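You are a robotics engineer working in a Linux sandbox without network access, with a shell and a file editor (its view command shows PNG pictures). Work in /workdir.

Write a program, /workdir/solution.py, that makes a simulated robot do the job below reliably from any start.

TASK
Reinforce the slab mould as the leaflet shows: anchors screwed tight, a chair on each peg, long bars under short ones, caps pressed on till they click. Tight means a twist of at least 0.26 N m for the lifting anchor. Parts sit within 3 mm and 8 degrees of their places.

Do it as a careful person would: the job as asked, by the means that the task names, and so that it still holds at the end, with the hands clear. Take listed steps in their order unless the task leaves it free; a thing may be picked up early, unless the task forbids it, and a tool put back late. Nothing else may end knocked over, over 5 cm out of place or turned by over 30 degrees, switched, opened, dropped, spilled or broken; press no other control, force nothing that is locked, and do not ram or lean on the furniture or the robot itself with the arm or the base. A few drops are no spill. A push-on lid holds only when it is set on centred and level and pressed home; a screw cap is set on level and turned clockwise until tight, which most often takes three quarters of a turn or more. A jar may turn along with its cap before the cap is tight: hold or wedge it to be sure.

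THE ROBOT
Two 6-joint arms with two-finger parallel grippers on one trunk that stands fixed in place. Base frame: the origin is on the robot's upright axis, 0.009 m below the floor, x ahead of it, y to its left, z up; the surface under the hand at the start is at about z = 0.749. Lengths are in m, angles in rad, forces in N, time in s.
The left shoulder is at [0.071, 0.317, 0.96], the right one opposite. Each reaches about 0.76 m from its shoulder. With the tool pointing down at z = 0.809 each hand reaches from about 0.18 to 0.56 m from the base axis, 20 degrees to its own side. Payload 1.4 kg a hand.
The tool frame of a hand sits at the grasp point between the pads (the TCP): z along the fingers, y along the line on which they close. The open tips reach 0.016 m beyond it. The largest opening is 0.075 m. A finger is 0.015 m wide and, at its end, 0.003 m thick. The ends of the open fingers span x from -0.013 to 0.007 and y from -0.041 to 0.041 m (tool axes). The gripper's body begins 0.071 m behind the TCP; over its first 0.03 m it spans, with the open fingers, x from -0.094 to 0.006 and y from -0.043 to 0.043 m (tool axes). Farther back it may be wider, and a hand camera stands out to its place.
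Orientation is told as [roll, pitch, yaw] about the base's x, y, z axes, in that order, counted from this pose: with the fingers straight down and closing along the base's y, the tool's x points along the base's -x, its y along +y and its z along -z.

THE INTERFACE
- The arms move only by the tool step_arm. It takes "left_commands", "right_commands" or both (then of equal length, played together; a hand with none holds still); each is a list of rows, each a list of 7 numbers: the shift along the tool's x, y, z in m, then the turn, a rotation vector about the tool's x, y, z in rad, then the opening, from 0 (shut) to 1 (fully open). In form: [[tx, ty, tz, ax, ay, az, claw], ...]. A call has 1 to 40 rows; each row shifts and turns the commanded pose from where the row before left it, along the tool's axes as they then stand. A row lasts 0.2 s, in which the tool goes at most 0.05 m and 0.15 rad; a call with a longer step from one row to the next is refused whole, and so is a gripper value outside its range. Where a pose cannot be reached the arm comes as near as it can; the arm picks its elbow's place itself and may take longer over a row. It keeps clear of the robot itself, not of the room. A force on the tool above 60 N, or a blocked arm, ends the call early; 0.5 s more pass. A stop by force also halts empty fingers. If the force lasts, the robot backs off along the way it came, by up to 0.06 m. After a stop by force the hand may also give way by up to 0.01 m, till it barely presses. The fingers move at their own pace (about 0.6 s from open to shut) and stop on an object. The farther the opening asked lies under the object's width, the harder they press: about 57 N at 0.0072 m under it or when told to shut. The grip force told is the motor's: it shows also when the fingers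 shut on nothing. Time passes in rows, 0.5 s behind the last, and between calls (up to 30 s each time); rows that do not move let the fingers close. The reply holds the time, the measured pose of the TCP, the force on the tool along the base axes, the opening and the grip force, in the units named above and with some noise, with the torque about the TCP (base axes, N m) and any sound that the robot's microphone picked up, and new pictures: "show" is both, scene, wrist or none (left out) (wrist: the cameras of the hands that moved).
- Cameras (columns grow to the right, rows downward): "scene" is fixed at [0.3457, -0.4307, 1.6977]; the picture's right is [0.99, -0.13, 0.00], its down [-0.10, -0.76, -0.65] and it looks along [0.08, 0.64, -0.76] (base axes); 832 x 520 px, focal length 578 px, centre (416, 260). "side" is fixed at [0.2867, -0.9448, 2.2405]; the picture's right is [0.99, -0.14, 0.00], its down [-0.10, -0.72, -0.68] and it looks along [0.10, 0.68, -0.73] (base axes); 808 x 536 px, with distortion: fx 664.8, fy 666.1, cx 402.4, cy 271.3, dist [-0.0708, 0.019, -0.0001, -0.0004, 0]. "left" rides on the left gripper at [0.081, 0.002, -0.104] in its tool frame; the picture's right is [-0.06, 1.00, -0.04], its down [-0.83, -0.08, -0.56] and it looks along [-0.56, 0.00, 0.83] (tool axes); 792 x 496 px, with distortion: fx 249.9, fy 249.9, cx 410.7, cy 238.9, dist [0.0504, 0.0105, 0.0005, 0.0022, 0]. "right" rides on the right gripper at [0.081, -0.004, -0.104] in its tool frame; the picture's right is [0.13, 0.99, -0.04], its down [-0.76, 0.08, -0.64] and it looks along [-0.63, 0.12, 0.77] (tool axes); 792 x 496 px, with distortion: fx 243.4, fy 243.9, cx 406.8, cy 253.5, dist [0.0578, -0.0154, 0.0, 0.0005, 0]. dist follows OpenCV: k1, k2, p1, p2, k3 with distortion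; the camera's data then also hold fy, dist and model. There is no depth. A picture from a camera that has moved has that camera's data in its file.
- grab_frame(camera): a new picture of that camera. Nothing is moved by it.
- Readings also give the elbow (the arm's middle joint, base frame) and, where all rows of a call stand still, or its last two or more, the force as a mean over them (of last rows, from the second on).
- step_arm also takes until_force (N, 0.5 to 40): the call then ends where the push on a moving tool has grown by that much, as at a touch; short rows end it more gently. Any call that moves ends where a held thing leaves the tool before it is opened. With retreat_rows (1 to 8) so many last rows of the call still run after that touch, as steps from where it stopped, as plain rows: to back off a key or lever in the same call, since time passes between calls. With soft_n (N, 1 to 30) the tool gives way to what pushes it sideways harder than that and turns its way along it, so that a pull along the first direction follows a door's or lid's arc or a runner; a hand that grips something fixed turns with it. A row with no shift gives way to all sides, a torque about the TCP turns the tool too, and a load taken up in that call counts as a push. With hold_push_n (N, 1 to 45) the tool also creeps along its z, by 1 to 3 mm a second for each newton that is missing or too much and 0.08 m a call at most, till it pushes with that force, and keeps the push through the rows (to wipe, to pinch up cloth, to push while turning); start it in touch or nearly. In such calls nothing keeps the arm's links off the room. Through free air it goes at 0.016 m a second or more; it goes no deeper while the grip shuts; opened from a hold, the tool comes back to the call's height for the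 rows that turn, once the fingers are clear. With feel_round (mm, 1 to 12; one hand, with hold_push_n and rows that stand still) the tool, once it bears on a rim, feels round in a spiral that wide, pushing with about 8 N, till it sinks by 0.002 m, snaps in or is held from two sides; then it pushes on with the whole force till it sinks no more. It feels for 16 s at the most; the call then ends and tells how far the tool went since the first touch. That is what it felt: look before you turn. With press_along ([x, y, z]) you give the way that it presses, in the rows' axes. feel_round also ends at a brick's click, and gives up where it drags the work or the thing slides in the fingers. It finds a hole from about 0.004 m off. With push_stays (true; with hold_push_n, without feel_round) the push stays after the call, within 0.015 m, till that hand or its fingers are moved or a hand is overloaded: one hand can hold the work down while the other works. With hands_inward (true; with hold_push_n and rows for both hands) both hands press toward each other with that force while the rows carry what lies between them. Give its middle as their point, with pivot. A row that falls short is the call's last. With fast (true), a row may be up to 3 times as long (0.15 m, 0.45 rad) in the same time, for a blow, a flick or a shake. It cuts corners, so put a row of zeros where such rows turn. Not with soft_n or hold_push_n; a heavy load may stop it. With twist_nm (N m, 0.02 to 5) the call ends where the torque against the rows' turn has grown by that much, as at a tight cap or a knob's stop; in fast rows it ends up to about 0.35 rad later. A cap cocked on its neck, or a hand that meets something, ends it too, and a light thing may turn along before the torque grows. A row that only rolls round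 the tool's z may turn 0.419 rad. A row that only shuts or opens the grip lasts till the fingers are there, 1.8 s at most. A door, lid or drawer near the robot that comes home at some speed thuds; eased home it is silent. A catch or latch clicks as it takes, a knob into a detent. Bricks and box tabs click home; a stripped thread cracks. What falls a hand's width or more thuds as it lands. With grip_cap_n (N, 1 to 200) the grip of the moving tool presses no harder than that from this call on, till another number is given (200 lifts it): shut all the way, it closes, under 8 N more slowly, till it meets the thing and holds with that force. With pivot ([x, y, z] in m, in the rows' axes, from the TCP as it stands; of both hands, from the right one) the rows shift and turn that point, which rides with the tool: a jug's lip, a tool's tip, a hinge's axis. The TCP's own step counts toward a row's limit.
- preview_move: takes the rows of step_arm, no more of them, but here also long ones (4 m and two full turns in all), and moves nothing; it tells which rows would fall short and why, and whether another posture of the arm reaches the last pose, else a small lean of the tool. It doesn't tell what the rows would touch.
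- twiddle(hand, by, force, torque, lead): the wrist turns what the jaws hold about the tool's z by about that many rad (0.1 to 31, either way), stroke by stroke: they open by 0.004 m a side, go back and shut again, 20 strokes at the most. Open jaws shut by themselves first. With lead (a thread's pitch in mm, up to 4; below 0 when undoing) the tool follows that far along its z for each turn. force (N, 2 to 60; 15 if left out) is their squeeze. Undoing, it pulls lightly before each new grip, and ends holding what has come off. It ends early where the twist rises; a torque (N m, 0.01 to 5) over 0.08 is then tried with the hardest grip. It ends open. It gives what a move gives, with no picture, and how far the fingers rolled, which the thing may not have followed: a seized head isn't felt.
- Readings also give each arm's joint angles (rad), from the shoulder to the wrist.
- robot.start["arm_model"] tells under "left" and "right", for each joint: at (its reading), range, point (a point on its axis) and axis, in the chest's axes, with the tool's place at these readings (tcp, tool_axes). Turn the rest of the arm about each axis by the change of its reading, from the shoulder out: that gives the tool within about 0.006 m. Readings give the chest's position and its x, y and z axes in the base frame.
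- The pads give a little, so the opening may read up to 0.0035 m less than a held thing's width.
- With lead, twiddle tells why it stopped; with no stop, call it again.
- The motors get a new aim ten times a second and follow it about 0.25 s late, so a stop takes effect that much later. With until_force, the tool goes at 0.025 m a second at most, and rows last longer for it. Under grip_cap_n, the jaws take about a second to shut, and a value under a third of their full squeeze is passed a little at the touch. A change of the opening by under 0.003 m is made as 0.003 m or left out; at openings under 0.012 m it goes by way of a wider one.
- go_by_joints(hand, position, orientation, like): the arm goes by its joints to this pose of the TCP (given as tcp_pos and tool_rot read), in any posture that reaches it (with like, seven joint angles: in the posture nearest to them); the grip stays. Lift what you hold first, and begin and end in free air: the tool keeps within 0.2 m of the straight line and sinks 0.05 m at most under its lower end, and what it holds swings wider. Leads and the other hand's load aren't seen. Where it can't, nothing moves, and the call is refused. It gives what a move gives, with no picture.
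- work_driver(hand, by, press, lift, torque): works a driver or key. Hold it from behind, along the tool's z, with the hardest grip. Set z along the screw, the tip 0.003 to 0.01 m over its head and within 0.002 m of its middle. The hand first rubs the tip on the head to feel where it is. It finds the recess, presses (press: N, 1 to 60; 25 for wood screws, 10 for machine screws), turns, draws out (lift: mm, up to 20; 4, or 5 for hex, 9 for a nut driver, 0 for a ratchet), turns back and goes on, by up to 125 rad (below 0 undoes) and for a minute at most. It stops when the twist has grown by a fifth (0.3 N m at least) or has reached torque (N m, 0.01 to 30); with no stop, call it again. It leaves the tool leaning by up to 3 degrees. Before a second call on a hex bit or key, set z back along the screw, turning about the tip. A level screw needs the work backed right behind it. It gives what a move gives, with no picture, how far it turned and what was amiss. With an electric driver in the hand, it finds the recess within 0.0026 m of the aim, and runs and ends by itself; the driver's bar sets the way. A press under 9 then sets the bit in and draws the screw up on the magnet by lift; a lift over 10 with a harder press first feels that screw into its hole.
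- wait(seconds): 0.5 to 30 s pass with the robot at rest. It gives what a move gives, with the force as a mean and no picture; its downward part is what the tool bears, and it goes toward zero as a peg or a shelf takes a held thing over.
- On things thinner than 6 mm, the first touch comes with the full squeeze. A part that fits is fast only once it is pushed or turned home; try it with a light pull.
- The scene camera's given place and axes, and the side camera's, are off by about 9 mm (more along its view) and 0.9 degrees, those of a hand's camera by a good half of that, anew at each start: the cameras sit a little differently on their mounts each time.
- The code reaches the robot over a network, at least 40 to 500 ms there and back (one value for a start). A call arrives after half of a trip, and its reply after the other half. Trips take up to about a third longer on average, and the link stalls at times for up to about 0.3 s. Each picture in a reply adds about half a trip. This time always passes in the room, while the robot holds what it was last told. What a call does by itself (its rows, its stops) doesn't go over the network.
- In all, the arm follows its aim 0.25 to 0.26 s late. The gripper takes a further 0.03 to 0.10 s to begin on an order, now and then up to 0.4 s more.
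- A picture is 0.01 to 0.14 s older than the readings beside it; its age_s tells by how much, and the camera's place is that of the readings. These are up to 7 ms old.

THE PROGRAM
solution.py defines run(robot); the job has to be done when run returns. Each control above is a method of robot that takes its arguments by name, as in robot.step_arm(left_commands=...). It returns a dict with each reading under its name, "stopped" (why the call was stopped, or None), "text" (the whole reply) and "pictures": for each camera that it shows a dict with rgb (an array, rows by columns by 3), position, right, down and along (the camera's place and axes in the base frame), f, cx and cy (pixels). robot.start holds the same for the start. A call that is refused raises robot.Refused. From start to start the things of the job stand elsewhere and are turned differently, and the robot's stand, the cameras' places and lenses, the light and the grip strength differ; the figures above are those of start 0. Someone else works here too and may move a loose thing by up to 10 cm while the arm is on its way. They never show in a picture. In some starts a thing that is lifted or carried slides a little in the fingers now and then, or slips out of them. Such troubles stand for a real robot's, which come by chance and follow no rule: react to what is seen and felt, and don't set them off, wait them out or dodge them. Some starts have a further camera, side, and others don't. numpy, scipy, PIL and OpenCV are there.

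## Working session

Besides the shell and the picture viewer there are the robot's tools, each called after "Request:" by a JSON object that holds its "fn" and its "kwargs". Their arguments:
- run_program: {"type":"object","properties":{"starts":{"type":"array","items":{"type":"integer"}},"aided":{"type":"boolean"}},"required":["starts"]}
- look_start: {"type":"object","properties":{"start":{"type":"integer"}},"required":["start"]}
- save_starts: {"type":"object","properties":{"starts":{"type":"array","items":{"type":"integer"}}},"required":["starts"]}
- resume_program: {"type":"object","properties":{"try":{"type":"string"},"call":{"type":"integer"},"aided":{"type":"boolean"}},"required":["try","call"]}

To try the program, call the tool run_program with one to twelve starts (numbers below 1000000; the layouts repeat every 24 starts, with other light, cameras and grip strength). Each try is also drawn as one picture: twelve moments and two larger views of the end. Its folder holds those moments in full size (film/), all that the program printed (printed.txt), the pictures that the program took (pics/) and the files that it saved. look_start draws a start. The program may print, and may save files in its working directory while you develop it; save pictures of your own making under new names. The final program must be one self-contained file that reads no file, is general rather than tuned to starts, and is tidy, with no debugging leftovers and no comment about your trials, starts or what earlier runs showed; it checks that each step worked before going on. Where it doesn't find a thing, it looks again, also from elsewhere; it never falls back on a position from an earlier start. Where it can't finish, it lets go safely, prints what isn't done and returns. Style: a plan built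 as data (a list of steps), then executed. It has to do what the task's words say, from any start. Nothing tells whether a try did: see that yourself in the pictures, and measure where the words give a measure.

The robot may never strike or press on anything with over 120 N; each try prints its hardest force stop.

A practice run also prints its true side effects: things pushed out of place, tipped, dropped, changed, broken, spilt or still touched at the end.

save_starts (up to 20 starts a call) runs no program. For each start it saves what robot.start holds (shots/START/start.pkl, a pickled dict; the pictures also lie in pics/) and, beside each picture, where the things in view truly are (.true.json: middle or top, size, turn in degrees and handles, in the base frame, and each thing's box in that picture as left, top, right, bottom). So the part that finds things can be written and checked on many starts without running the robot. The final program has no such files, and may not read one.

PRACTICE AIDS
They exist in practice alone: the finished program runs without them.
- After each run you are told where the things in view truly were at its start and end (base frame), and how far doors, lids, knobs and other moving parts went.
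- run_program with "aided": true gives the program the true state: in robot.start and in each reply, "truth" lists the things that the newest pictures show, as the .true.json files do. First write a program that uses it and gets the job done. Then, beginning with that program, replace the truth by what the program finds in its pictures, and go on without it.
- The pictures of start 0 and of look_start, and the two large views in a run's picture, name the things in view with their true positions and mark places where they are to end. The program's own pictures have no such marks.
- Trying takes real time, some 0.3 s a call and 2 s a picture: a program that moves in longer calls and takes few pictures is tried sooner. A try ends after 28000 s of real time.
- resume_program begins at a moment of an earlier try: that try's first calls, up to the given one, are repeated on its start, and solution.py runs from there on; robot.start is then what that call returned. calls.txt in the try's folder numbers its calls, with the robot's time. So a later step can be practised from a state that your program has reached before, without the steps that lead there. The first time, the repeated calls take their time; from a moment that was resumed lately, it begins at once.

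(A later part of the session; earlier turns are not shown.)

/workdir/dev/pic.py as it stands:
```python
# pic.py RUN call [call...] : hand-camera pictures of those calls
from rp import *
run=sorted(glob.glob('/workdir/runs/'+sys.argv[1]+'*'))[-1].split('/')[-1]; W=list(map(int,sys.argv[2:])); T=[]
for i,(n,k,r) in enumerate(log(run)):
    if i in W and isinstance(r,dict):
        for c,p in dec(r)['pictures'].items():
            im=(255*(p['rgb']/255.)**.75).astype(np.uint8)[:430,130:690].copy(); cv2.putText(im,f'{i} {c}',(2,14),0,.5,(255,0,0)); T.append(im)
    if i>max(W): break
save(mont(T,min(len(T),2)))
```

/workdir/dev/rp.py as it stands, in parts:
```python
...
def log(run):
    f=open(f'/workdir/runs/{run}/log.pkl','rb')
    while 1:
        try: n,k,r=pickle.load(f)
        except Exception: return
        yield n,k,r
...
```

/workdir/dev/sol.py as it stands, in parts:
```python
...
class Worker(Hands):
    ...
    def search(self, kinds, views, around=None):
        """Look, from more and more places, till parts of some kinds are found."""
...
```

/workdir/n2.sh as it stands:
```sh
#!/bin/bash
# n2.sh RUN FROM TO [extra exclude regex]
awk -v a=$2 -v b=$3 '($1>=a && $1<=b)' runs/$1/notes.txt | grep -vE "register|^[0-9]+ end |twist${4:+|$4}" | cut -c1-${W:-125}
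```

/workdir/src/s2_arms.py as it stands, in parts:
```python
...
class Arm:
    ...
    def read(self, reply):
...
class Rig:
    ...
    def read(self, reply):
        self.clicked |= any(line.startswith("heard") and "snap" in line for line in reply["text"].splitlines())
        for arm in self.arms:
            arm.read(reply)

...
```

Request:
{"fn": "run_program", "kwargs": {"starts": [397,357,314,401,402,403,404]}}

```text
start 397: the program ran to its end; ended at 2056 s after 839 calls; force stops 0; side effects: none; picture: runs/044_start397/film.png
truly, at the start (base frame, m): bar chair middle [0.304, -0.136, 0.765], turned -13.0 degrees; bar chair middle [0.311, -0.028, 0.765], turned 104.0 degrees; bar chair middle [0.554, -0.224, 0.765], turned -105.0 degrees; bar chair middle [0.587, -0.143, 0.765], turned -80.0 degrees; bar chair middle [0.447, -0.071, 0.765], turned -90.0 degrees; bar chair middle [0.386, -0.228, 0.765], turned -3.0 degrees; short ribbed bar middle [0.434, 0.669, 0.763], turned -91.0 degrees; short ribbed bar middle [0.433, 0.629, 0.763], turned -91.0 degrees; short ribbed bar middle [0.433, 0.585, 0.763], turned -91.0 degrees; long ribbed bar middle [0.432, 0.545, 0.763], turned -91.0 degrees; long ribbed bar middle [0.432, 0.501, 0.763], turned -91.0 degrees; chair cap middle [0.597, -0.043, 0.749], turned 179.0 degrees; chair cap middle [0.449, -0.168, 0.749], turned -71.0 degrees; chair cap middle [0.413, -0.01, 0.749], turned -127.0 degrees; chair cap middle [0.252, 0.005, 0.749], turned 75.0 degrees; chair cap middle [0.604, 0.033, 0.749], turned -42.0 degrees
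truly, at the end (base frame, m): bar chair middle [0.493, 0.255, 0.787], turned 179.0 degrees; bar chair middle [0.492, 0.14, 0.787], turned 179.0 degrees; bar chair middle [0.365, 0.14, 0.787], turned -1.0 degrees; bar chair middle [0.367, 0.371, 0.787], turned -1.0 degrees; bar chair middle [0.494, 0.371, 0.787], turned -91.0 degrees; bar chair middle [0.366, 0.256, 0.787], turned 90.0 degrees; short ribbed bar middle [0.43, 0.255, 0.799], turned -91.0 degrees; short ribbed bar middle [0.429, 0.14, 0.799], turned -90.0 degrees; short ribbed bar middle [0.43, 0.371, 0.799], turned -90.0 degrees; long ribbed bar middle [0.494, 0.256, 0.789], turned -1.0 degrees; long ribbed bar middle [0.365, 0.257, 0.789], turned -1.0 degrees; chair cap middle [0.365, 0.14, 0.814], turned 172.0 degrees; chair cap middle [0.366, 0.256, 0.814], turned 41.0 degrees; chair cap middle [0.494, 0.371, 0.814], turned -34.0 degrees; chair cap middle [0.493, 0.255, 0.814], turned 98.0 degrees; chair cap middle [0.367, 0.371, 0.814], turned 81.0 degrees

start 357: the program ran to its end; ended at 2236 s after 930 calls; force stops 0; side effects: none; picture: runs/044_start357/film.png
truly, at the start (base frame, m): bar chair middle [0.415, -0.365, 0.766], turned -160.0 degrees; bar chair middle [0.356, -0.245, 0.766], turned -93.0 degrees; bar chair middle [0.565, -0.261, 0.766], turned -31.0 degrees; bar chair middle [0.508, -0.348, 0.766], turned -56.0 degrees; bar chair middle [0.331, -0.134, 0.766], turned -55.0 degrees; bar chair middle [0.495, -0.465, 0.766], turned 61.0 degrees; short ribbed bar middle [0.59, 0.491, 0.748], turned -112.0 degrees; short ribbed bar middle [0.564, 0.413, 0.763], turned -101.0 degrees; short ribbed bar middle [0.54, 0.369, 0.763], turned -94.0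 degrees; long ribbed bar middle [0.531, 0.268, 0.748], turned -100.0 degrees; long ribbed bar middle [0.543, 0.302, 0.763], turned -101.0 degrees; chair cap middle [0.479, -0.209, 0.751], turned -171.0 degrees; chair cap middle [0.433, -0.302, 0.751], turned 2.0 degrees; chair cap middle [0.678, -0.337, 0.751], turned -77.0 degrees; chair cap middle [0.322, 0.022, 0.751], turned 53.0 degrees; chair cap middle [0.263, -0.29, 0.751], turned 8.0 degrees
truly, at the end (base frame, m): bar chair middle [0.422, -0.04, 0.785], turned -101.0 degrees; bar chair middle [0.552, 0.04, 0.785], turned -11.0 degrees; bar chair middle [0.46, 0.162, 0.785], turned -10.0 degrees; bar chair middle [0.44, 0.061, 0.785], turned -11.0 degrees; bar chair middle [0.57, 0.142, 0.785], turned 80.0 degrees; bar chair middle [0.532, -0.061, 0.785], turned 169.0 degrees; short ribbed bar middle [0.515, 0.153, 0.796], turned -101.0 degrees; short ribbed bar middle [0.478, -0.051, 0.796], turned -101.0 degrees; short ribbed bar middle [0.496, 0.051, 0.796], turned 79.0 degrees; long ribbed bar middle [0.441, 0.063, 0.787], turned -11.0 degrees; long ribbed bar middle [0.551, 0.041, 0.787], turned -11.0 degrees; chair cap middle [0.44, 0.061, 0.809], turned 63.0 degrees; chair cap middle [0.532, -0.061, 0.809], turned 34.0 degrees; chair cap middle [0.46, 0.162, 0.809], turned -28.0 degrees; chair cap middle [0.552, 0.04, 0.809], turned 76.0 degrees; chair cap middle [0.57, 0.142, 0.809], turned 95.0 degrees

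start 314: the program ran to its end; ended at 2050 s after 961 calls; force stops 0; side effects: none; picture: runs/044_start314/film.png
truly, at the start (base frame, m): bar chair middle [0.633, 0.108, 0.772], turned 163.0 degrees; bar chair middle [0.318, -0.2, 0.772], turned -141.0 degrees; bar chair middle [0.513, -0.246, 0.772], turned 169.0 degrees; bar chair middle [0.699, -0.168, 0.772], turned 131.0 degrees; bar chair middle [0.448, -0.379, 0.772], turned -96.0 degrees; bar chair middle [0.429, -0.26, 0.772], turned -116.0 degrees; short ribbed bar middle [0.415, 0.489, 0.754], turned -93.0 degrees; short ribbed bar middle [0.424, 0.416, 0.769], turned -85.0 degrees; short ribbed bar middle [0.428, 0.379, 0.769], turned -85.0 degrees; long ribbed bar middle [0.424, 0.34, 0.769], turned -84.0 degrees; long ribbed bar middle [0.405, 0.25, 0.754], turned -84.0 degrees; chair cap middle [0.676, -0.286, 0.757], turned 71.0 degrees; chair cap middle [0.341, -0.305, 0.757], turned -48.0 degrees; chair cap middle [0.743, -0.36, 0.757], turned -123.0 degrees; chair cap middle [0.672, -0.113, 0.757], turned -155.0 degrees; chair cap middle [0.425, -0.202, 0.757], turned 16.0 degrees
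truly, at the end (base frame, m): bar chair middle [0.393, 0.146, 0.791], turned -174.0 degrees; bar chair middle [0.515, 0.054, 0.791], turned -175.0 degrees; bar chair middle [0.505, 0.157, 0.791], turned -174.0 degrees; bar chair middle [0.412, -0.06, 0.791], turned -175.0 degrees; bar chair middle [0.525, -0.048, 0.791], turned 5.0 degrees; bar chair middle [0.403, 0.043, 0.791], turned 95.0 degrees; short ribbed bar middle [0.449, 0.152, 0.802], turned -85.0 degrees; short ribbed bar middle [0.469, -0.054, 0.802], turned -84.0 degrees; short ribbed bar middle [0.459, 0.049, 0.802], turned -84.0 degrees; long ribbed bar middle [0.516, 0.055, 0.793], turned -175.0 degrees; long ribbed bar middle [0.402, 0.042, 0.793], turned -175.0 degrees; chair cap middle [0.412, -0.06, 0.815], turned 103.0 degrees; chair cap middle [0.525, -0.048, 0.815], turned -6.0 degrees; chair cap middle [0.393, 0.146, 0.815], turned -88.0 degrees; chair cap middle [0.515, 0.054, 0.815], turned -145.0 degrees; chair cap middle [0.403, 0.043, 0.815], turned 43.0 degrees

start 401: the program ran to its end; ended at 1818 s after 869 calls; force stops 0; side effects: none; picture: runs/044_start401/film.png
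truly, at the start (base frame, m): bar chair middle [0.371, -0.25, 0.756], turned 129.0 degrees; bar chair middle [0.642, -0.12, 0.756], turned 144.0 degrees; bar chair middle [0.339, -0.135, 0.756], turned -177.0 degrees; bar chair middle [0.425, -0.431, 0.756], turned 27.0 degrees; bar chair middle [0.674, -0.325, 0.756], turned 154.0 degrees; bar chair middle [0.258, -0.071, 0.756], turned 61.0 degrees; short ribbed bar middle [0.603, 0.49, 0.754], turned -104.0 degrees; short ribbed bar middle [0.594, 0.453, 0.754], turned -104.0 degrees; short ribbed bar middle [0.584, 0.414, 0.754], turned -104.0 degrees; long ribbed bar middle [0.575, 0.376, 0.754], turned -104.0 degrees; long ribbed bar middle [0.565, 0.337, 0.754], turned -104.0 degrees; chair cap middle [0.319, 0.016, 0.741], turned -49.0 degrees; chair cap middle [0.422, -0.129, 0.741], turned 121.0 degrees; chair cap middle [0.473, -0.291, 0.741], turned 42.0 degrees; chair cap middle [0.599, -0.222, 0.741], turned -20.0 degrees; chair cap middle [0.564, -0.411, 0.741], turned -19.0 degrees
truly, at the end (base frame, m): bar chair middle [0.538, -0.027, 0.777], turned 167.0 degrees; bar chair middle [0.473, 0.213, 0.777], turned -14.0 degrees; bar chair middle [0.563, 0.079, 0.777], turned 166.0 degrees; bar chair middle [0.447, 0.107, 0.777], turned -14.0 degrees; bar chair middle [0.421, 0.001, 0.777], turned -104.0 degrees; bar chair middle [0.589, 0.185, 0.777], turned 166.0 degrees; short ribbed bar middle [0.506, 0.092, 0.788], turned -103.0 degrees; short ribbed bar middle [0.478, -0.013, 0.788], turned -104.0 degrees; short ribbed bar middle [0.531, 0.199, 0.788], turned -103.0 degrees; long ribbed bar middle [0.447, 0.108, 0.779], turned 166.0 degrees; long ribbed bar middle [0.563, 0.078, 0.779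], turned -14.0 degrees; chair cap middle [0.421, 0.001, 0.802], turned -105.0 degrees; chair cap middle [0.447, 0.107, 0.802], turned 89.0 degrees; chair cap middle [0.538, -0.027, 0.802], turned 16.0 degrees; chair cap middle [0.473, 0.213, 0.802], turned 115.0 degrees; chair cap middle [0.589, 0.185, 0.802], turned 60.0 degrees

start 402: the program ran to its end; ended at 2547 s after 1214 calls; force stops 1, the hardest at 60 N; side effects: none; picture: runs/044_start402/film.png
truly, at the start (base frame, m): bar chair middle [0.526, -0.127, 0.762], turned 60.0 degrees; bar chair middle [0.4, -0.109, 0.762], turned -178.0 degrees; bar chair middle [0.675, -0.013, 0.762], turned -165.0 degrees; bar chair middle [0.438, -0.333, 0.762], turned -75.0 degrees; bar chair middle [0.334, -0.201, 0.762], turned -75.0 degrees; bar chair middle [0.798, -0.244, 0.762], turned 112.0 degrees; short ribbed bar middle [0.612, 0.563, 0.745], turned -98.0 degrees; short ribbed bar middle [0.524, 0.495, 0.76], turned -99.0 degrees; short ribbed bar middle [0.512, 0.453, 0.76], turned -92.0 degrees; long ribbed bar middle [0.51, 0.413, 0.76], turned -92.0 degrees; long ribbed bar middle [0.548, 0.333, 0.745], turned -87.0 degrees; chair cap middle [0.422, -0.213, 0.748], turned 23.0 degrees; chair cap middle [0.31, -0.322, 0.748], turned 168.0 degrees; chair cap middle [0.7, -0.172, 0.748], turned 35.0 degrees; chair cap middle [0.576, -0.341, 0.748], turned 156.0 degrees; chair cap middle [0.323, 0.073, 0.748], turned 104.0 degrees
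truly, at the end (base frame, m): bar chair middle [0.56, 0.224, 0.782], turned 88.0 degrees; bar chair middle [0.552, 0.015, 0.782], turned 178.0 degrees; bar chair middle [0.439, 0.02, 0.782], turned 177.0 degrees; bar chair middle [0.443, 0.124, 0.782], turned -92.0 degrees; bar chair middle [0.557, 0.12, 0.782], turned -2.0 degrees; bar chair middle [0.447, 0.227, 0.782], turned 88.0 degrees; short ribbed bar middle [0.504, 0.225, 0.793], turned -92.0 degrees; short ribbed bar middle [0.5, 0.122, 0.793], turned 89.0 degrees; short ribbed bar middle [0.497, 0.018, 0.793], turned 88.0 degrees; long ribbed bar middle [0.557, 0.12, 0.784], turned -2.0 degrees; long ribbed bar middle [0.442, 0.125, 0.784], turned -2.0 degrees; chair cap middle [0.552, 0.015, 0.806], turned -47.0 degrees; chair cap middle [0.443, 0.124, 0.806], turned -179.0 degrees; chair cap middle [0.439, 0.02, 0.806], turned 70.0 degrees; chair cap middle [0.56, 0.224, 0.806], turned 75.0 degrees; chair cap middle [0.557, 0.12, 0.806], turned -18.0 degrees

start 403: the program ran to its end; ended at 2285 s after 974 calls; force stops 1, the hardest at 60 N; side effects: none; picture: runs/044_start403/film.png
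truly, at the start (base frame, m): bar chair middle [0.338, 0.051, 0.762], turned 5.0 degrees; bar chair middle [0.459, 0.002, 0.762], turned 144.0 degrees; bar chair middle [0.551, -0.076, 0.762], turned -83.0 degrees; bar chair middle [0.28, 0.065, 0.762], turned 94.0 degrees; bar chair middle [0.549, 0.101, 0.762], turned -119.0 degrees; bar chair middle [0.455, -0.178, 0.762], turned -104.0 degrees; short ribbed bar middle [0.322, 0.696, 0.76], turned -78.0 degrees; short ribbed bar middle [0.331, 0.654, 0.76], turned -78.0 degrees; short ribbed bar middle [0.339, 0.614, 0.76], turned -78.0 degrees; long ribbed bar middle [0.347, 0.576, 0.76], turned -78.0 degrees; long ribbed bar middle [0.356, 0.536, 0.76], turned -78.0 degrees; chair cap middle [0.238, 0.309, 0.747], turned 0.0 degrees; chair cap middle [0.378, -0.003, 0.747], turned 168.0 degrees; chair cap middle [0.675, -0.012, 0.747], turned -164.0 degrees; chair cap middle [0.619, 0.252, 0.747], turned 158.0 degrees; chair cap middle [0.27, 0.153, 0.747], turned 161.0 degrees
truly, at the end (base frame, m): bar chair middle [0.49, 0.196, 0.784], turned -168.0 degrees; bar chair middle [0.468, 0.305, 0.784], turned 12.0 degrees; bar chair middle [0.371, 0.17, 0.784], turned 12.0 degrees; bar chair middle [0.444, 0.414, 0.784], turned -168.0 degrees; bar chair middle [0.325, 0.388, 0.784], turned -76.0 degrees; bar chair middle [0.348, 0.279, 0.784], turned -167.0 degrees; short ribbed bar middle [0.432, 0.183, 0.795], turned -78.0 degrees; short ribbed bar middle [0.409, 0.292, 0.795], turned -78.0 degrees; short ribbed bar middle [0.384, 0.401, 0.795], turned -78.0 degrees; long ribbed bar middle [0.468, 0.303, 0.785], turned -168.0 degrees; long ribbed bar middle [0.348, 0.281, 0.785], turned -168.0 degrees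; chair cap middle [0.325, 0.388, 0.809], turned 7.0 degrees; chair cap middle [0.468, 0.305, 0.809], turned 167.0 degrees; chair cap middle [0.348, 0.279, 0.809], turned -144.0 degrees; chair cap middle [0.444, 0.414, 0.809], turned 159.0 degrees; chair cap middle [0.371, 0.17, 0.809], turned -5.0 degrees

start 404: the program ran to its end; ended at 4107 s after 1442 calls; force stops 0; side effects: none; picture: runs/044_start404/film.png
truly, at the start (base frame, m): bar chair middle [0.622, -0.263, 0.771], turned -171.0 degrees; bar chair middle [0.661, 0.056, 0.771], turned 118.0 degrees; bar chair middle [0.521, -0.142, 0.771], turned 70.0 degrees; bar chair middle [0.642, -0.02, 0.771], turned 114.0 degrees; bar chair middle [0.372, -0.219, 0.771], turned -69.0 degrees; bar chair middle [0.273, -0.149, 0.771], turned 31.0 degrees; short ribbed bar middle [0.604, 0.504, 0.768], turned -105.0 degrees; short ribbed bar middle [0.594, 0.465, 0.768], turned -105.0 degrees; short ribbed bar middle [0.564, 0.411, 0.768], turned -105.0 degrees; long ribbed bar middle [0.572, 0.382, 0.768], turned -105.0 degrees; long ribbed bar middle [0.561, 0.341, 0.768], turned -105.0 degrees; chair cap middle [0.745, -0.31, 0.755], turned 56.0 degrees; chair cap middle [0.288, -0.226, 0.755], turned -139.0 degrees; chair cap middle [0.459, -0.346, 0.755], turned 54.0 degrees; chair cap middle [0.398, -0.141, 0.755], turned 92.0 degrees; chair cap middle [0.234, -0.2, 0.755], turned -27.0 degrees
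truly, at the end (base frame, m): bar chair middle [0.436, 0.119, 0.794], turned -105.0 degrees; bar chair middle [0.466, 0.233, 0.794], turned -13.0 degrees; bar chair middle [0.405, 0.006, 0.794], turned 75.0 degrees; bar chair middle [0.59, 0.2, 0.794], turned 74.0 degrees; bar chair middle [0.53, -0.027, 0.794], turned -106.0 degrees; bar chair middle [0.56, 0.087, 0.794], turned 74.0 degrees; short ribbed bar middle [0.528, 0.217, 0.805], turned -105.0 degrees; short ribbed bar middle [0.468, -0.011, 0.805], turned -105.0 degrees; short ribbed bar middle [0.5, 0.102, 0.805], turned -105.0 degrees; long ribbed bar middle [0.56, 0.087, 0.795], turned -15.0 degrees; long ribbed bar middle [0.436, 0.122, 0.795], turned 165.0 degrees; chair cap middle [0.466, 0.233, 0.82], turned -127.0 degrees; chair cap middle [0.56, 0.087, 0.82], turned -112.0 degrees; chair cap middle [0.405, 0.006, 0.82], turned -106.0 degrees; chair cap middle [0.53, -0.027, 0.82], turned 38.0 degrees; chair cap middle [0.59, 0.2, 0.82], turned 165.0 degrees
```

```bash
cd /workdir && for r in runs/044_*; do echo "== $r $(wc -c < $r/printed.txt)"; grep -E "TROUBLE|PUSH|SHOVE|ASIDE|CRASH" $r/notes.txt | cut -c1-110 | head -16; done; grep -E "SITS (long|short)" runs/044_start404/notes.txt runs/044_start403/notes.txt
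```

```text
== runs/044_start314 0
153 ASIDE 1.58 right [0.673 -0.113 0.756] [0.309 1.3 0.662 0.49 -0.083 0.082] [0 0 0]
173 SHOVE 3.54 left [0.637 -0.042 0.763] [-0.4 0.8 1.7 -0.8 0.0 -0.2] [0.013 -0.134 0]
233 TROUBLE the anchor has moved 
531 PUSH 1.05 left [0.406 0.251 0.754] [-0.0 0.6 1.9 0.7 0.0 -1.2] [-0.001 0.015 -0]
777 TROUBLE the cap is not where it was 
== runs/044_start357 0
197 TROUBLE the anchor is not where it was 
626 TROUBLE the short bar is not where it was 
== runs/044_start397 0
81 TROUBLE the anchor has moved 
174 SHOVE 3.68 left [0.623 0.141 0.755] [-0.4 0.6 2.0 -0.9 0.3 0.1] [0.028 0.011 0]
== runs/044_start401 0
== runs/044_start402 0
370 TROUBLE the right hand can't reach its pose 
383 TROUBLE the left hand can't reach its pose 
383 SHOVE 5.22 left [0.676 -0.012 0.76] [-0.423 1.1 0.903 -0.11 0.175 -0.193] [-0.037 -0.082 0]
456 TROUBLE the chair has moved 
649 TROUBLE the short bar is not where it was 
668 TROUBLE the short bar is not where it was 
690 TROUBLE the left hand was stopped: stopped in row 10 (left hand): the force on the tool passed its limit a
695 TROUBLE the short bar is not where it was 
714 TROUBLE the short bar is not where it was 
735 TROUBLE the short bar is not where it was 
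814 TROUBLE the short bar is not where it was 
== runs/044_start403 0
284 TROUBLE the chair has slid in the fingers 
377 TROUBLE the chair is not where it was 
798 PUSH 3.28 left [0.237 0.31 0.745] [-0.3 -0.0 2.8 0.2 0.1 1.1] [-0.005 0.024 -0]
818 PUSH 3.19 right [0.23 0.334 0.745] [1.3 1.2 0.845 0.267 0.132 -0.172] [0.019 -0.088 0]
843 PUSH 4.78 right [0.229 0.329 0.745] [1.3 1.4 0.56 0.536 0.249 -0.607] [0.019 -0.088 0]
866 PUSH 2.15 left [0.25 0.248 0.745] [-0.6 0.1 2.7 0.2 0.1 0.8] [0.019 -0.088 0]
923 TROUBLE the right hand was stopped: stopped in row 1 (right hand): the force on the tool passed its limit 
936 TROUBLE the cap has moved 
== runs/044_start404 0
106 TROUBLE the anchor is not where it was 
137 TROUBLE the anchor has moved 
465 SHOVE 7.58 left [0.66 0.054 0.763] [-0.4 0.9 1.6 -1.2 0.7 -0.0] [-0.042 -0.161 0]
491 TROUBLE the long bar has slid in the fingers 
509 TROUBLE the chair is not where it was 
534 TROUBLE the chair is not where it was 
597 SHOVE 6.98 left [0.643 -0.02 0.77] [-0.475 0.917 1.4 -0.859 0.311 -0.119] [-0.03 -0.112 0]
619 TROUBLE the left hand has met something 
623 TROUBLE the left hand has met something 
627 TROUBLE the left hand has met something 
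631 TROUBLE the left hand has met something 
660 TROUBLE the long bar is not where it was 
708 TROUBLE the chair is not where it was 
757 TROUBLE the chair is not where it was 
837 TROUBLE the right hand has met something 
878 TROUBLE the left hand has met something 
runs/044_start404/notes.txt:994 SITS long bar [-0.102 0.015 -1.0 0.914 0 0.468]
runs/044_start404/notes.txt:1109 SITS long bar [0.8 1.4 -2.0 5.9 0.0 4.4]
runs/044_start404/notes.txt:1137 SITS short bar [-0.3 -0.5 -0.5 0.0 1.9 -0.4]
runs/044_start404/notes.txt:1163 SITS short bar [1.2 -0.6 -0.9 -0.0 4.1 1.4]
runs/044_start404/notes.txt:1192 SITS short bar [-0.8 -0.6 -0.2 0.0 11.8 -4.9]
runs/044_start403/notes.txt:441 SITS long bar [-0.2 -1.6 -1.5 1.7 -0.0 -2.3]
runs/044_start403/notes.txt:475 SITS long bar [-0.1 1.6 -1.2 2.5 -0.0 0.0]
runs/044_start403/notes.txt:501 SITS short bar [0.2 0.3 -0.9 0.0 8.4 -1.6]
runs/044_start403/notes.txt:527 SITS short bar [0.3 -0.2 -0.5 0.0 3.8 0.7]
runs/044_start403/notes.txt:552 SITS short bar [-1.0 -0.0 -1.4 0.0 1.7 2.6]
```

View /workdir/runs/044_start404/film.png

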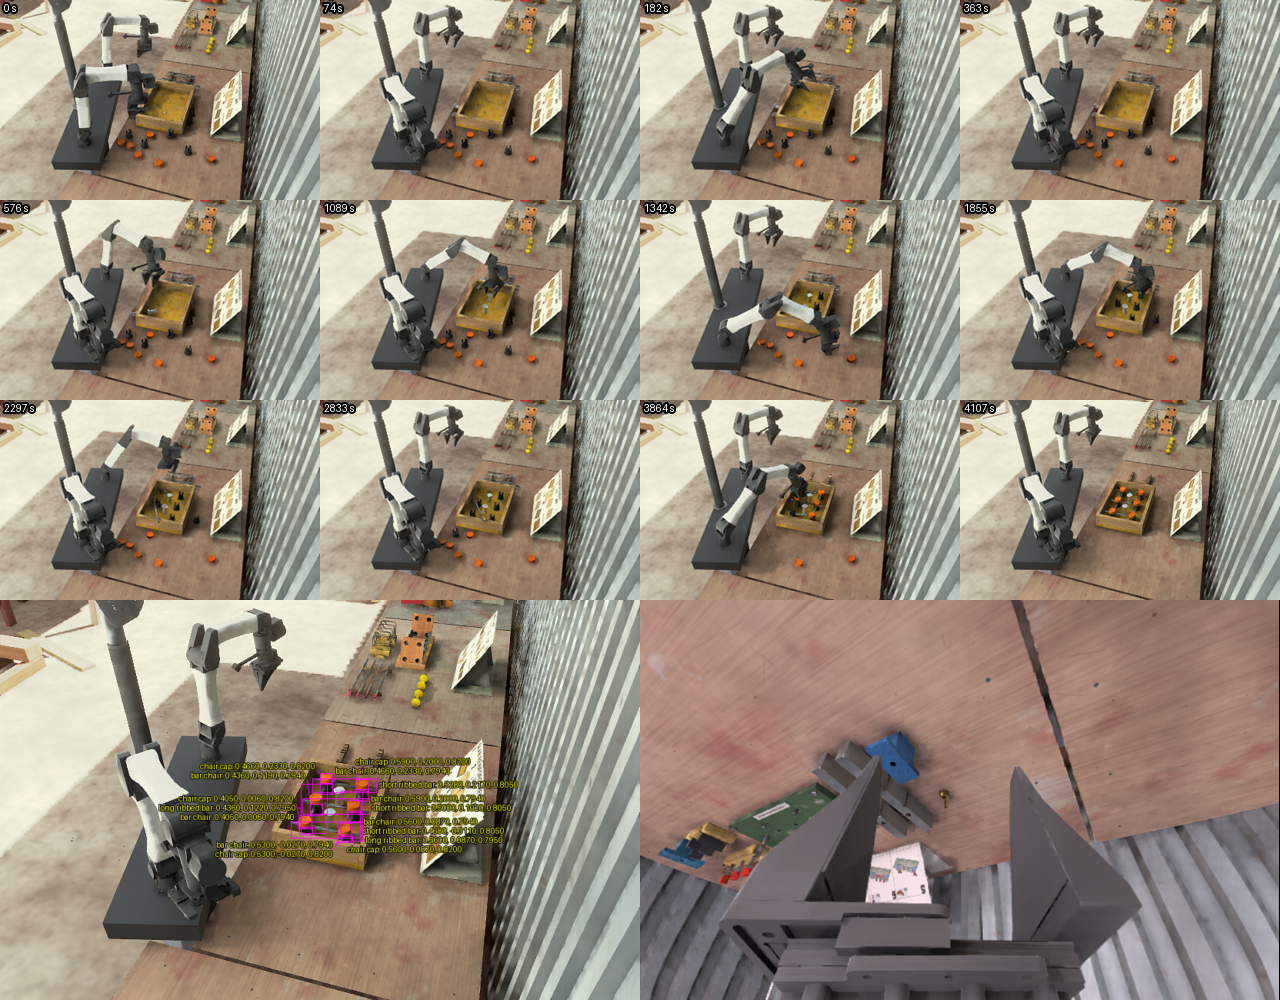

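```bash
cd /workdir/dev && ls ../runs/044_start404 | grep -v state_ | tr '\n' ' '; cat > t77.py <<'E'
import numpy as np,re
D={397:("493 255 492 140 365 140 367 371 494 371 366 256","494 256 365 257","429 140 430 255 430 371"),
357:("422 -40 552 40 460 162 440 61 570 142 532 -61","551 41 441 63","478 -51 496 51 515 153"),
314:("393 146 515 54 505 157 412 -60 525 -48 403 43","516 55 402 42","469 -54 459 49 449 152"),
401:("538 -27 473 213 563 79 447 107 421 1 589 185","563 78 447 108","478 -13 506 92 531 199"),
402:("560 224 552 15 439 20 443 124 557 120 447 227","557 120 442 125","497 18 500 122 504 225"),
403:("490 196 468 305 371 170 444 414 325 388 348 279","468 303 348 281","432 183 409 292 384 401"),
404:("436 119 466 233 405 6 590 200 530 -27 560 87","560 87 436 122","468 -11 500 102 528 217")}
A=[]
for s,d in D.items():
    c,l,sh=[np.array(x.split(),float).reshape(-1,2) for x in d]; m=c.mean(0); y=np.linalg.svd(c-m)[2][0]; y*=np.sign(y[1]); x=np.array([y[1],-y[0]]); k=np.abs((c-m)@y).sum()/440
    T=np.vstack([l,sh])-m; T=np.c_[T@x,T@y]-k*np.array([[60,0],[-60,0],[0,-110],[0,0],[0,110]])
    M={}; step=None
    for line in open(f'../runs/044_start{s}/notes.txt'):
        if ' STEP ' in line: step=int(line.split()[2])
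        if 'SITS long' in line and step in(8,9) or 'SITS short' in line and step in (10,11,12): M[step]=list(map(float,re.search(r'\[(.*)\]',line)[1].split()))
    row=[(T[i,int(i<2)],M[8+i][int(i<2)],np.hypot(*T[i])) for i in range(5)]; A+=row
    print(s,'  '.join('%5.1f/%4.1f (%.1f)'%r for r in row))
A=np.array(A); print('rms true',A[:,0].std(),'rms err',(A[:,0]-A[:,1]).std(),'slope',np.polyfit(A[:,1],A[:,0],1))
E
python3 t77.py; cd ..; ./n2.sh 044_start404 1075 1109 "servo" | cut -c1-120; echo; ./n2.sh 044_start402 640 695 "servo|end" | cut -c1-150 | head -50;  echo; ./n2.sh 044_start403 905 926 | cut -c1-150
```

```text
calls.txt film film.png log.pkl notes.txt pics printed.txt solution.py tiles 397   1.4/ 0.6 (2.0)    0.6/ 0.6 (1.5)    1.1/-0.3 (1.1)    0.5/ 0.3 (0.7)   -1.1/-0.6 (1.1)
357   0.7/-0.2 (0.8)    1.9/ 1.2 (1.9)    1.1/ 1.8 (1.1)   -0.1/-0.7 (0.3)   -0.3/-1.1 (1.0)
314   1.2/-0.2 (1.6)   -1.5/-1.3 (1.7)    0.9/-0.1 (1.0)    0.2/-0.4 (0.4)   -0.5/-0.8 (0.6)
401  -0.8/-1.1 (0.8)    0.7/ 0.7 (0.9)   -1.2/-1.7 (1.2)    1.0/ 0.7 (1.3)   -0.1/ 0.2 (0.1)
402   0.7/ 0.1 (0.8)    1.0/ 1.3 (1.3)    1.6/ 0.7 (1.7)    0.3/ 0.4 (0.5)    0.1/ 0.3 (0.8)
403  -1.4/-1.6 (1.4)    1.2/ 1.6 (1.3)    1.9/ 0.2 (1.9)    1.3/ 0.3 (1.3)   -1.3/-1.0 (1.3)
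404   0.7/ 0.0 (0.7)    2.2/ 1.4 (2.3)    0.9/-0.3 (0.9)    2.4/ 1.2 (2.4)   -0.5/-0.8 (0.6)
rms true 1.0341000839461845 rms err 0.5905933517454474 slope [0.94916453 0.44778415]
1075 seat [-0.6 -3.2 -2.2]
1084 inspect long bar 0.76 548 [-1.2 -4.2 0.2 3.2 -0.9 2.7]
1084 LEG left 1.67 True [0.435 0.116 0.794] [0.437 0.12 0.794]
1086 sight long bar 0.67 146 [-0.119 1.4 -0.019 0 -0 0.285]
1092 take 9.44
1093 hold 10.10 0.57 130 [0.005 -0.146 0.012 -0 -0.134 -0.316]
1095 hold 10.10 0.65 127 [-0 0.189 0.011 0 -0.276 1.3]
1098 hold 10.10 0.56 129 [-0 0.001 0.014 0 -0.312 0.387]
1102 seat [0.7 -0.1 -2.9]
1109 inspect long bar 0.72 360 [1.1 1.2 -2.0 5.7 -1.5 4.4]
1109 SITS long bar [0.8 1.4 -2.0 5.9 0.0 4.4]
1109 STEP 10 short bar at 0, -110 mm cpu 528.53
1109 LEG left 1.54 True [0.595 0.465 0.767] [0.469 -0.01 0.805]

644 take 9.21
645 hold 8.70 0.81 191 [-0.007 -0.125 -0.025 0.21 1.4 0.798]
647 TEXT step_arm stopped in row 10 (left hand): the held thing left the tool; the commanded pose is now the measured one
649 TROUBLE the short bar is not where it was 
655 search [] [('short bar', 0.53), ('short bar', 0.51), ('short bar', 0.23)]
655 LEG left 3.03 True [0.524 0.496 0.758] [0.496 0.019 0.792]
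657 sight short bar 0.92 304 [-3.3 -0.2 -0.0 0.0 0.0 -3.9]
663 take 8.89
664 hold 8.40 0.81 240 [-0.0 -0.2 -0.0 -0.1 2.6 -0.2]
666 TEXT step_arm stopped in row 4 (left hand): the held thing left the tool; the commanded pose is now the measured one
668 TROUBLE the short bar is not where it was 
674 search [] [('short bar', 0.06), ('short bar', 0.05), ('short bar', 0.0)]
674 LEG left 3.53 True [0.524 0.496 0.758] [0.496 0.019 0.792]
676 sight short bar 0.92 329 [0.942 0.257 0.05 0 0 1.4]
679 sight short bar 0.89 394 [-0.198 0.431 -0.001 0 0 -0.014]
685 take 9.21
686 hold 8.70 0.86 157 [-0.0 -0.2 -0.0 0.0 0.6 -1.8]
688 TEXT step_arm stops so far: 1, the hardest at 60 N
688 TEXT step_arm stopped in row 10 (left hand): the force on the tool passed its limit at 60 N (the readings are from after 
689 TEXT go_by_joints stops so far: 1, the hardest at 60 N
690 TEXT go_by_joints stops so far: 1, the hardest at 60 N
690 TROUBLE the left hand was stopped: stopped in row 10 (left hand): the force on the tool passed its limit at 60 N (the rea
691 TEXT step_arm stops so far: 1, the hardest at 60 N
691 LEG left 5.57 False None [0.424 0.247 0.822]
692 TEXT go_by_joints stops so far: 1, the hardest at 60 N
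693 TEXT step_arm stops so far: 1, the hardest at 60 N
693 TEXT step_arm stopped in row 10 (left hand): the held thing left the tool; the commanded pose is now the measured one
694 TEXT go_by_joints stops so far: 1, the hardest at 60 N
695 TEXT go_by_joints stops so far: 1, the hardest at 60 N
695 TROUBLE the short bar is not where it was 

905 servo 0.00 [1.3 1.2 2.2 3.6 -2.3 1.6] [-0.1 1.2 0.9]
906 servo 0.00 [0.0 -0.8 -1.5 -0.7 0.0 2.4] [1.9 4.3 -0.1]
907 servo 0.00 [-0.2 -1.6 -1.6 -2.6 0.7 2.4] [0.8 -1.3 -0.5]
908 servo 0.00 [-0.2 -1.3 -1.5 -2.0 0.4 2.4] [-1.3 -3.7 1.1]
909 servo 0.00 [0.237 -0.272 0.215 0.978 -0.437 -1.3] [-0.6 -2.9 -1.0]
910 servo 0.00 [0.1 -0.8 -0.2 -5.4 1.7 -2.3] [1.0 -0.7 0.8]
911 servo 0.00 [0.8 2.0 2.3 4.5 -1.6 -0.1] [-0.4 -1.3 1.6]
912 servo 0.00 [1.0 2.7 1.5 9.1 -3.2 0.3] [2.3 5.7 -1.7]
913 servo 0.00 [0.5 1.2 0.8 3.8 -1.4 0.3] [1.0 3.2 0.5]
914 take 38.28
915 hold 39.00 0.93 61 [-0.5 -0.0 -0.5 0.1 -2.6 0.0]
915 LEG right 2.99 False None [0.421 -0.079 0.745]
917 hold 39.00 0.90 135 [0.7 0.1 -0.7 -0.0 -5.1 -0.0]
918 servo 0.00 [-0.3 0.3 -0.0 5.4 2.1 3.7] [-1.0 -0.3 0.6]
919 servo 0.00 [-0.2 0.3 0.2 5.8 1.7 -2.1] [-2.1 -3.1 1.8]
920 servo 0.00 [0.4 -1.0 -0.0 -0.6 -8.1 -1.2] [0.2 -0.2 1.8]
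920 hold 39.00 0.86 135 [0.4 0.1 -0.6 -0.0 -5.0 -0.0]
921 TEXT step_arm stops so far: 1, the hardest at 60 N
921 TEXT step_arm stopped in row 1 (right hand): the force on the tool passed its limit at 60 N (the readings are from after 
922 TEXT go_by_joints stops so far: 1, the hardest at 60 N
923 TEXT go_by_joints stops so far: 1, the hardest at 60 N
923 TROUBLE the right hand was stopped: stopped in row 1 (right hand): the force on the tool passed its limit at 60 N (the re
924 TEXT step_arm stops so far: 1, the hardest at 60 N
924 LEG right 3.73 False None [0.376 -0.054 0.745]
925 TEXT go_by_joints stops so far: 1, the hardest at 60 N
926 TEXT step_arm stops so far: 1, the hardest at 60 N
926 hold 39.00 0.93 135 [0.4 -0.1 -0.5 0.4 -4.5 0.0]
```

```bash
cd /workdir/dev && python3 pic.py 044_start402 657 664 686 674 && cat > t78.py <<'E'
from rp import *
for run,a,b in (('044_start402',685,694),('044_start403',919,923)):
    for i,(n,k,r) in enumerate(log(run)):
        if a<=i<=b and isinstance(r,dict):
            h='left' if '402' in run else 'right'; c=np.array(k.get(h+'_commands',[[0]*7]))
            print(i,n,len(c),'sum',c[:,:6].sum(0).round(3),'tcp',np.array(r[h+'_tcp_pos']),'F',r[h+'_wrist_force'],'q',r[h+'_joint angles'])
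        if i>b: break
E
python3 t78.py; cd ..; ./n2.sh 044_start402 696 850 "servo|end|TEXT step_arm stops|TEXT go_by" | grep -vE "hold|search" | cut -c1-130 | head -40
```

```text
685 step_arm 3 sum [ 0.002 -0.001  0.004  0.004  0.004 -0.   ] tcp [0.5282 0.506  0.7698] F [-2.1, -1.0, -0.3] q [-0.309, 1.189, 0.0, 0.834, 0.967, 1.768, -0.504]
686 step_arm 7 sum [-0.009  0.006 -0.063 -0.02  -0.019 -0.001] tcp [0.5283 0.5023 0.7745] F [1.4, 3.8, -14.8] q [-0.302, 1.18, 0.0, 0.831, 0.983, 1.768, -0.501]
687 go_by_joints 1 sum [0 0 0 0 0 0] tcp [0.5281 0.5023 0.7741] F [-10.1, 1.4, -17.1] q [-0.304, 1.182, 0.0, 0.831, 0.984, 1.768, -0.501]
688 step_arm 23 sum [-0.04  -0.413  0.001  0.65  -0.051 -0.189] tcp [0.5335 0.5023 0.7735] F [-8.0, 1.1, -4.2] q [-0.258, 1.292, 0.0, 0.653, 1.086, 1.927, -0.436]
689 go_by_joints 1 sum [0 0 0 0 0 0] tcp [0.5324 0.5045 0.7722] F [-1.9, -0.3, -1.5] q [-0.262, 1.295, 0.0, 0.646, 1.089, 1.927, -0.436]
690 go_by_joints 1 sum [0 0 0 0 0 0] tcp [0.5324 0.5045 0.7723] F [0.2, 0.9, -0.7] q [-0.262, 1.295, 0.0, 0.646, 1.089, 1.927, -0.436]
691 step_arm 5 sum [-0.     0.007 -0.061 -0.015 -0.016 -0.007] tcp [0.5321 0.5017 0.7767] F [9.9, 8.2, -14.5] q [-0.257, 1.285, 0.0, 0.651, 1.1, 1.927, -0.431]
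692 go_by_joints 1 sum [0 0 0 0 0 0] tcp [0.5319 0.5019 0.7765] F [5.4, 8.0, -14.4] q [-0.257, 1.285, 0.0, 0.651, 1.1, 1.929, -0.431]
693 step_arm 16 sum [ 0.165 -0.164 -0.103  0.338  0.08  -0.975] tcp [0.4838 0.344  0.8902] F [-2.4, -0.2, 0.3] q [-0.072, 0.703, 0.0, 1.218, 1.112, 1.73, 0.298]
694 go_by_joints 1 sum [0 0 0 0 0 0] tcp [0.4841 0.3436 0.8907] F [0.4, -0.8, 0.3] q [-0.07, 0.703, 0.0, 1.216, 1.112, 1.73, 0.298]
919 step_arm 2 sum [-0.003 -0.001  0.031 -0.002  0.003 -0.005] tcp [ 0.4212 -0.0756  0.7653] F [-2.1, -3.1, 1.8] q [0.653, 0.782, 0.0, 1.621, 0.744, 1.557, -1.787]
920 step_arm 3 sum [ 0.    -0.001  0.008 -0.001  0.003 -0.009] tcp [ 0.4218 -0.0769  0.757 ] F [0.2, -0.2, 1.8] q [0.653, 0.799, 0.0, 1.632, 0.714, 1.566, -1.789]
921 step_arm 1 sum [-0.003 -0.004  0.01   0.005 -0.008  0.004] tcp [ 0.4198 -0.0773  0.7513] F [-0.7, -1.0, 1.3] q [0.654, 0.815, 0.0, 1.628, 0.716, 1.566, -1.787]
922 go_by_joints 1 sum [0 0 0 0 0 0] tcp [ 0.4199 -0.0774  0.7513] F [-0.9, -1.6, 0.0] q [0.654, 0.815, 0.0, 1.628, 0.716, 1.567, -1.785]
923 go_by_joints 1 sum [0 0 0 0 0 0] tcp [ 0.4201 -0.0777  0.7513] F [-0.8, -0.7, 0.5] q [0.653, 0.815, 0.0, 1.628, 0.716, 1.567, -1.785]
701 LEG left 4.35 True [0.525 0.497 0.758] [0.496 0.019 0.792]
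703 sight short bar 0.90 308 [-0.09 -0.945 0.019 -0 0 -1.3]
709 take 9.21
712 TEXT step_arm stopped in row 10 (left hand): the held thing left the tool; the commanded pose is now the measured one
714 TROUBLE the short bar is not where it was 
722 LEG left 4.72 False [0.525 0.496 0.76] [0.434 -0.001 0.822]
724 sight short bar 0.87 354 [0.5 -0.8 0.1 0.0 0.0 -6.8]
727 sight short bar 0.85 406 [-1.5 0.2 -0.0 0.0 0.0 3.3]
730 take 9.21
733 TEXT step_arm stopped in row 12 (left hand): the held thing left the tool; the commanded pose is now the measured one
735 TROUBLE the short bar is not where it was 
750 inspect long bar 0.79 355 [-0.0 0.4 1.4 -0.8 0.0 4.5]
750 SITS long bar [-0.9 1.7 0.2 3.0 -0.0 0.0]
758 inspect long bar 0.91 322 [0.4 0.0 -0.9 5.5 -0.2 2.0]
758 SITS long bar [1.1 0.1 -1.0 2.2 0.0 1.3]
758 LEG left 5.53 False [0.512 0.453 0.758] [0.402 0.033 0.822]
760 sight short bar 0.89 267 [-1.6 0.1 0.0 -0.0 0.0 0.3]
766 take 8.89
776 LEG right 3.47 True [0.402 0.033 0.822] [0.496 0.019 0.792]
779 sight short bar 0.92 285 [-0.096 -0.6 0.002 -0 -0 0.341]
785 take 9.21
798 seat [0.7 -0.0 -4.5]
805 inspect short bar 0.82 531 [0.7 0.1 -0.8 0.1 2.7 2.3]
805 SITS short bar [0.7 0.1 -0.8 -0.0 2.7 2.3]
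805 STEP 11 short bar at 0, 0 mm cpu 215.17
805 LEG left inf True [0.612 0.564 0.743] [0.5 0.122 0.792]
805 ODD 1.54 left [0.579 0.444 0.766] [0.4 0.8 1.6 0.2 -0.4 -0.8] [0 0 0]
808 sight short bar 0.07 243 [-0.1 0.1 -0.0 -0.0 0.0 13.0]
814 inspect short bar 0.10 707 [-0.3 0.1 -0.4 4.5 -2.2 7.6]
814 TROUBLE the short bar is not where it was 
820 LEG left inf True [0.612 0.564 0.743] [0.5 0.122 0.792]
820 ODD 2.45 left [0.619 0.366 0.744] [0.115 1.2 0.932 0.47 0.255 -0.393] [0 0 0]
822 sight short bar 0.85 315 [0.263 0.709 0.004 0 -0 -1.0]
825 sight short bar 0.77 353 [-0.8 0.0 -0.1 -0.0 0.0 3.5]
834 take 8.89
835 LEG left 3.30 False None [0.561 -0.004 0.822]
844 LEG left 1.74 True [0.561 -0.004 0.822] [0.5 0.122 0.792]
846 sight short bar 0.90 322 [-0.6 -3.0 -0.0 -0.0 0.0 1.1]
```

View /workdir/v/a.png

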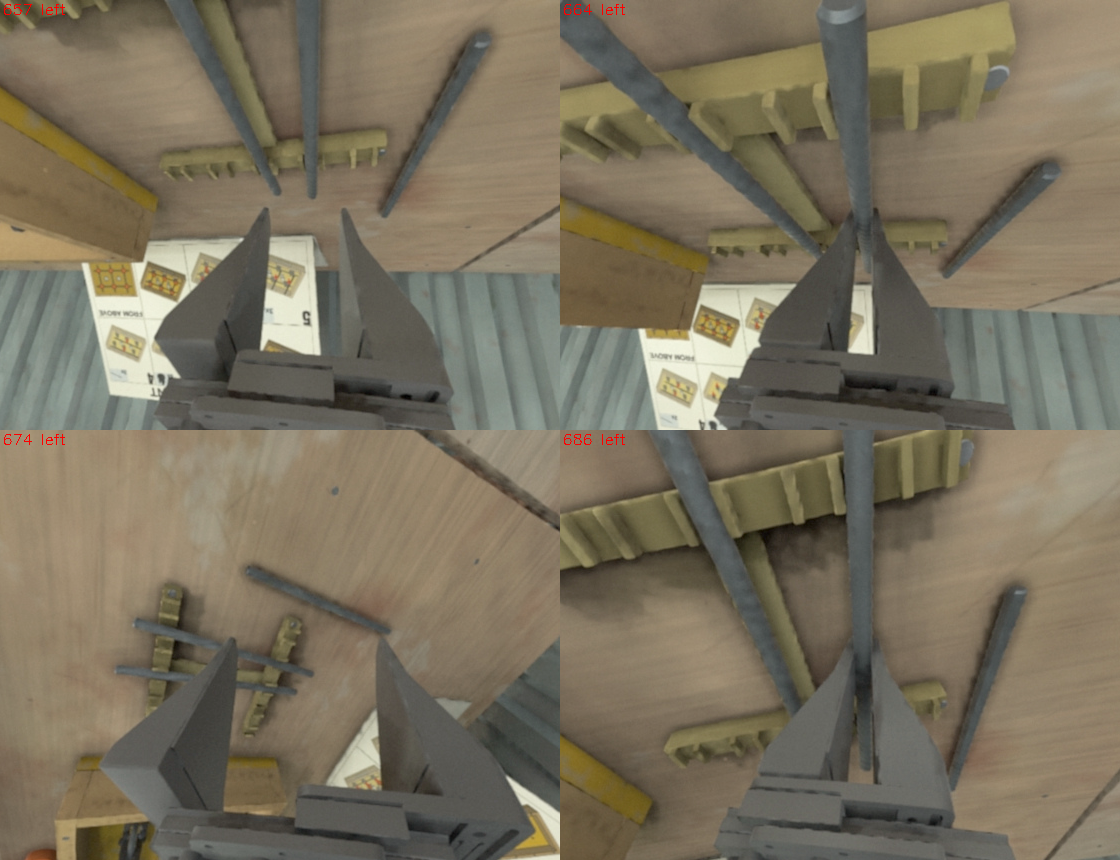

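```bash
cd /workdir; ./n2.sh 044_start402 870 920 "servo|end|TEXT step_arm stops|TEXT go_by" | cut -c1-130 | head -14; cd dev; cat > t79.py <<'E'
from rp import *
import re
R=[]
for run in sorted(os.listdir('../runs')):
    if not run.startswith(('044','042','040')): continue
    N=open(f'../runs/{run}/notes.txt').read().splitlines(); takes={int(l.split()[0]) for l in N if ' take ' in l}; holds={int(l.split()[0]) for l in N if ' hold ' in l}; last=None
    for i,(n,k,r) in enumerate(log(run)):
        if i-1 in takes and i in holds:
            h='left' if 'left_commands' in k else 'right'; c=np.array(k[h+'_commands'])
            R.append((round(1e3*(r[h+'_tcp_pos'][2]-last[h+'_tcp_pos'][2])),round(1e3*norm(c[:,:3].sum(0))),r[h+'_wrist_force'][2],round(1e3*r[h+'_finger_gap']),run[-3:],i))
        last=r
R.sort(); print(len(R),np.percentile([r[0] for r in R],[5,50,95])); [print(r) for r in R[:16]]
E
python3 t79.py; sed -n '/^class Rig/,$p' ../src/s2_arms.py; grep -n "STIFFNESS =\|FRICTION =\|class Trouble" -A1 ../src/*.py | head
```

```text
874 inspect short bar 0.77 411 [0.4 -0.8 -2.0 0.4 11.0 -6.3]
874 SITS short bar [0.4 -0.8 -2.0 -0.0 11.0 -6.3]
874 STEP 12 short bar at 0, 110 mm cpu 234.95
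874 LEG left inf True [0.612 0.564 0.743] [0.504 0.226 0.792]
874 ODD 2.42 left [0.612 0.564 0.743] [0.55 1.1 1.0 0.477 -0.329 0.652] [0 0 0]
876 sight short bar 0.80 324 [0.482 -0.199 -0.048 0 0 -0.058]
885 take 8.58
886 hold 8.10 0.74 131 [0.2 0.1 -0.1 -2.7 -2.7 -4.4]
886 LEG left 3.33 False None [0.432 0.26 0.822]
888 hold 8.10 0.87 132 [0.009 0.096 0.01 0.38 -0.62 0.628]
891 hold 8.10 0.83 131 [-0.078 0.068 0.062 -0.397 -0.631 -0.645]
895 LEG left 1.49 True [0.432 0.26 0.822] [0.504 0.226 0.792]
897 sight short bar 0.86 334 [-1.3 -2.4 0.0 -0.0 0.0 -7.7]
903 take 8.89
578 [42. 47. 50.]
(5, 64, -14.8, 9, '402', 686)
(5, 65, -21.9, 9, '402', 645)
(5, 66, -25.8, 8, '402', 664)
(5, 66, -22.1, 8, '378', 1662)
(5, 66, -21.9, 9, '402', 710)
(5, 67, -18.8, 9, '402', 731)
(26, 83, -5.5, 26, '400', 186)
(27, 68, -3.6, 10, '364', 535)
(29, 45, -2.1, 40, '397', 793)
(33, 54, -1.6, 29, '378', 517)
(35, 68, -2.8, 32, '357', 193)
(36, 58, -0.9, 28, '402', 487)
(36, 83, -5.2, 10, '364', 486)
(38, 79, -3.7, 10, '364', 566)
(39, 62, -4.0, 10, '404', 972)
(39, 71, -3.4, 10, '364', 663)
class Rig:
    """The link to the robot."""

    def __init__(self, robot):
        self.robot = robot
        self.arms = [Arm(name, robot.start) for name in SHOULDERS]
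        self.clicked = False

    @property
    def carrier(self):
        return next((arm for arm in self.arms if arm.held), None)

    def read(self, reply):
        self.clicked |= any(line.startswith("heard") and "snap" in line for line in reply["text"].splitlines())
        for arm in self.arms:
            arm.read(reply)

    def play(self, paths, pace=1.0, rest=0, look=False, **options):
        """Play a joint path for each arm given. Returns why it stopped early, and the views."""
        rows = {arm: arm.rows_along(path, pace) for arm, path in paths.items()}
        count = max(map(len, rows.values())) + rest + 2 * look
        for own in rows.values():
            own += [[0.0] * 6 + own[-1][6:]] * (count - len(own))
        for first in range(0, count, 40):
            commands = {f"{arm.name}_commands": own[first:first + 40] for arm, own in rows.items()}
            show = "wrist" if look and first + 40 >= count else "none"
            try:
                reply = self.robot.step_arm(**commands, show=show, **options)
                self.read(reply)
            except self.robot.Refused as refusal:
                reply = {"stopped": f"refused, {refusal}"}
            if reply["stopped"] or "commanded pose" in reply["text"] or "out of reach" in reply["text"]:
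                for arm in self.arms:
                    self.command(arm, arm.motors)
                return reply["stopped"] or "it fell short", []
        return None, [View(arm, reply["pictures"][arm.name]) for arm in paths if look]

    def command(self, arm, joints):
        """Give an arm its commanded pose anew, since the small errors of the rows add up."""
        arm.command, pose = joints, SHOULDERS[arm.name] @ forward(joints)
        orientation = Rotation.from_matrix(pose[:3, :3] * [-1, 1, -1]).as_euler("xyz")
        try:
            self.read(self.robot.go_by_joints(hand=arm.name, position=pose[:3, 3].tolist(),
                                              orientation=orientation.tolist(), like=arm.angles))
        except self.robot.Refused:
            pass


../src/s1_geometry.py:22:class Trouble(Exception):
../src/s1_geometry.py-23-    """An action did not have the effect that it should have had."""
--
../src/s2_arms.py:10:STIFFNESS = np.array([80.0, 80.0, 80.0, 10.0, 10.0, 10.0])
../src/s2_arms.py-11-BACKLASH = np.array([2.5, 0.7, 0.3, 0.3, 1.0, 0.9]) * 1e-3
../src/s2_arms.py:12:FRICTION = np.array([4.5, 12.5, 7.5, 7.5, 5.0, 5.5]) * 1e-3
../src/s2_arms.py-13-BIAS_LIMIT = np.array([10, 25, 20, 40, 35, 25]) * 1e-3
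```

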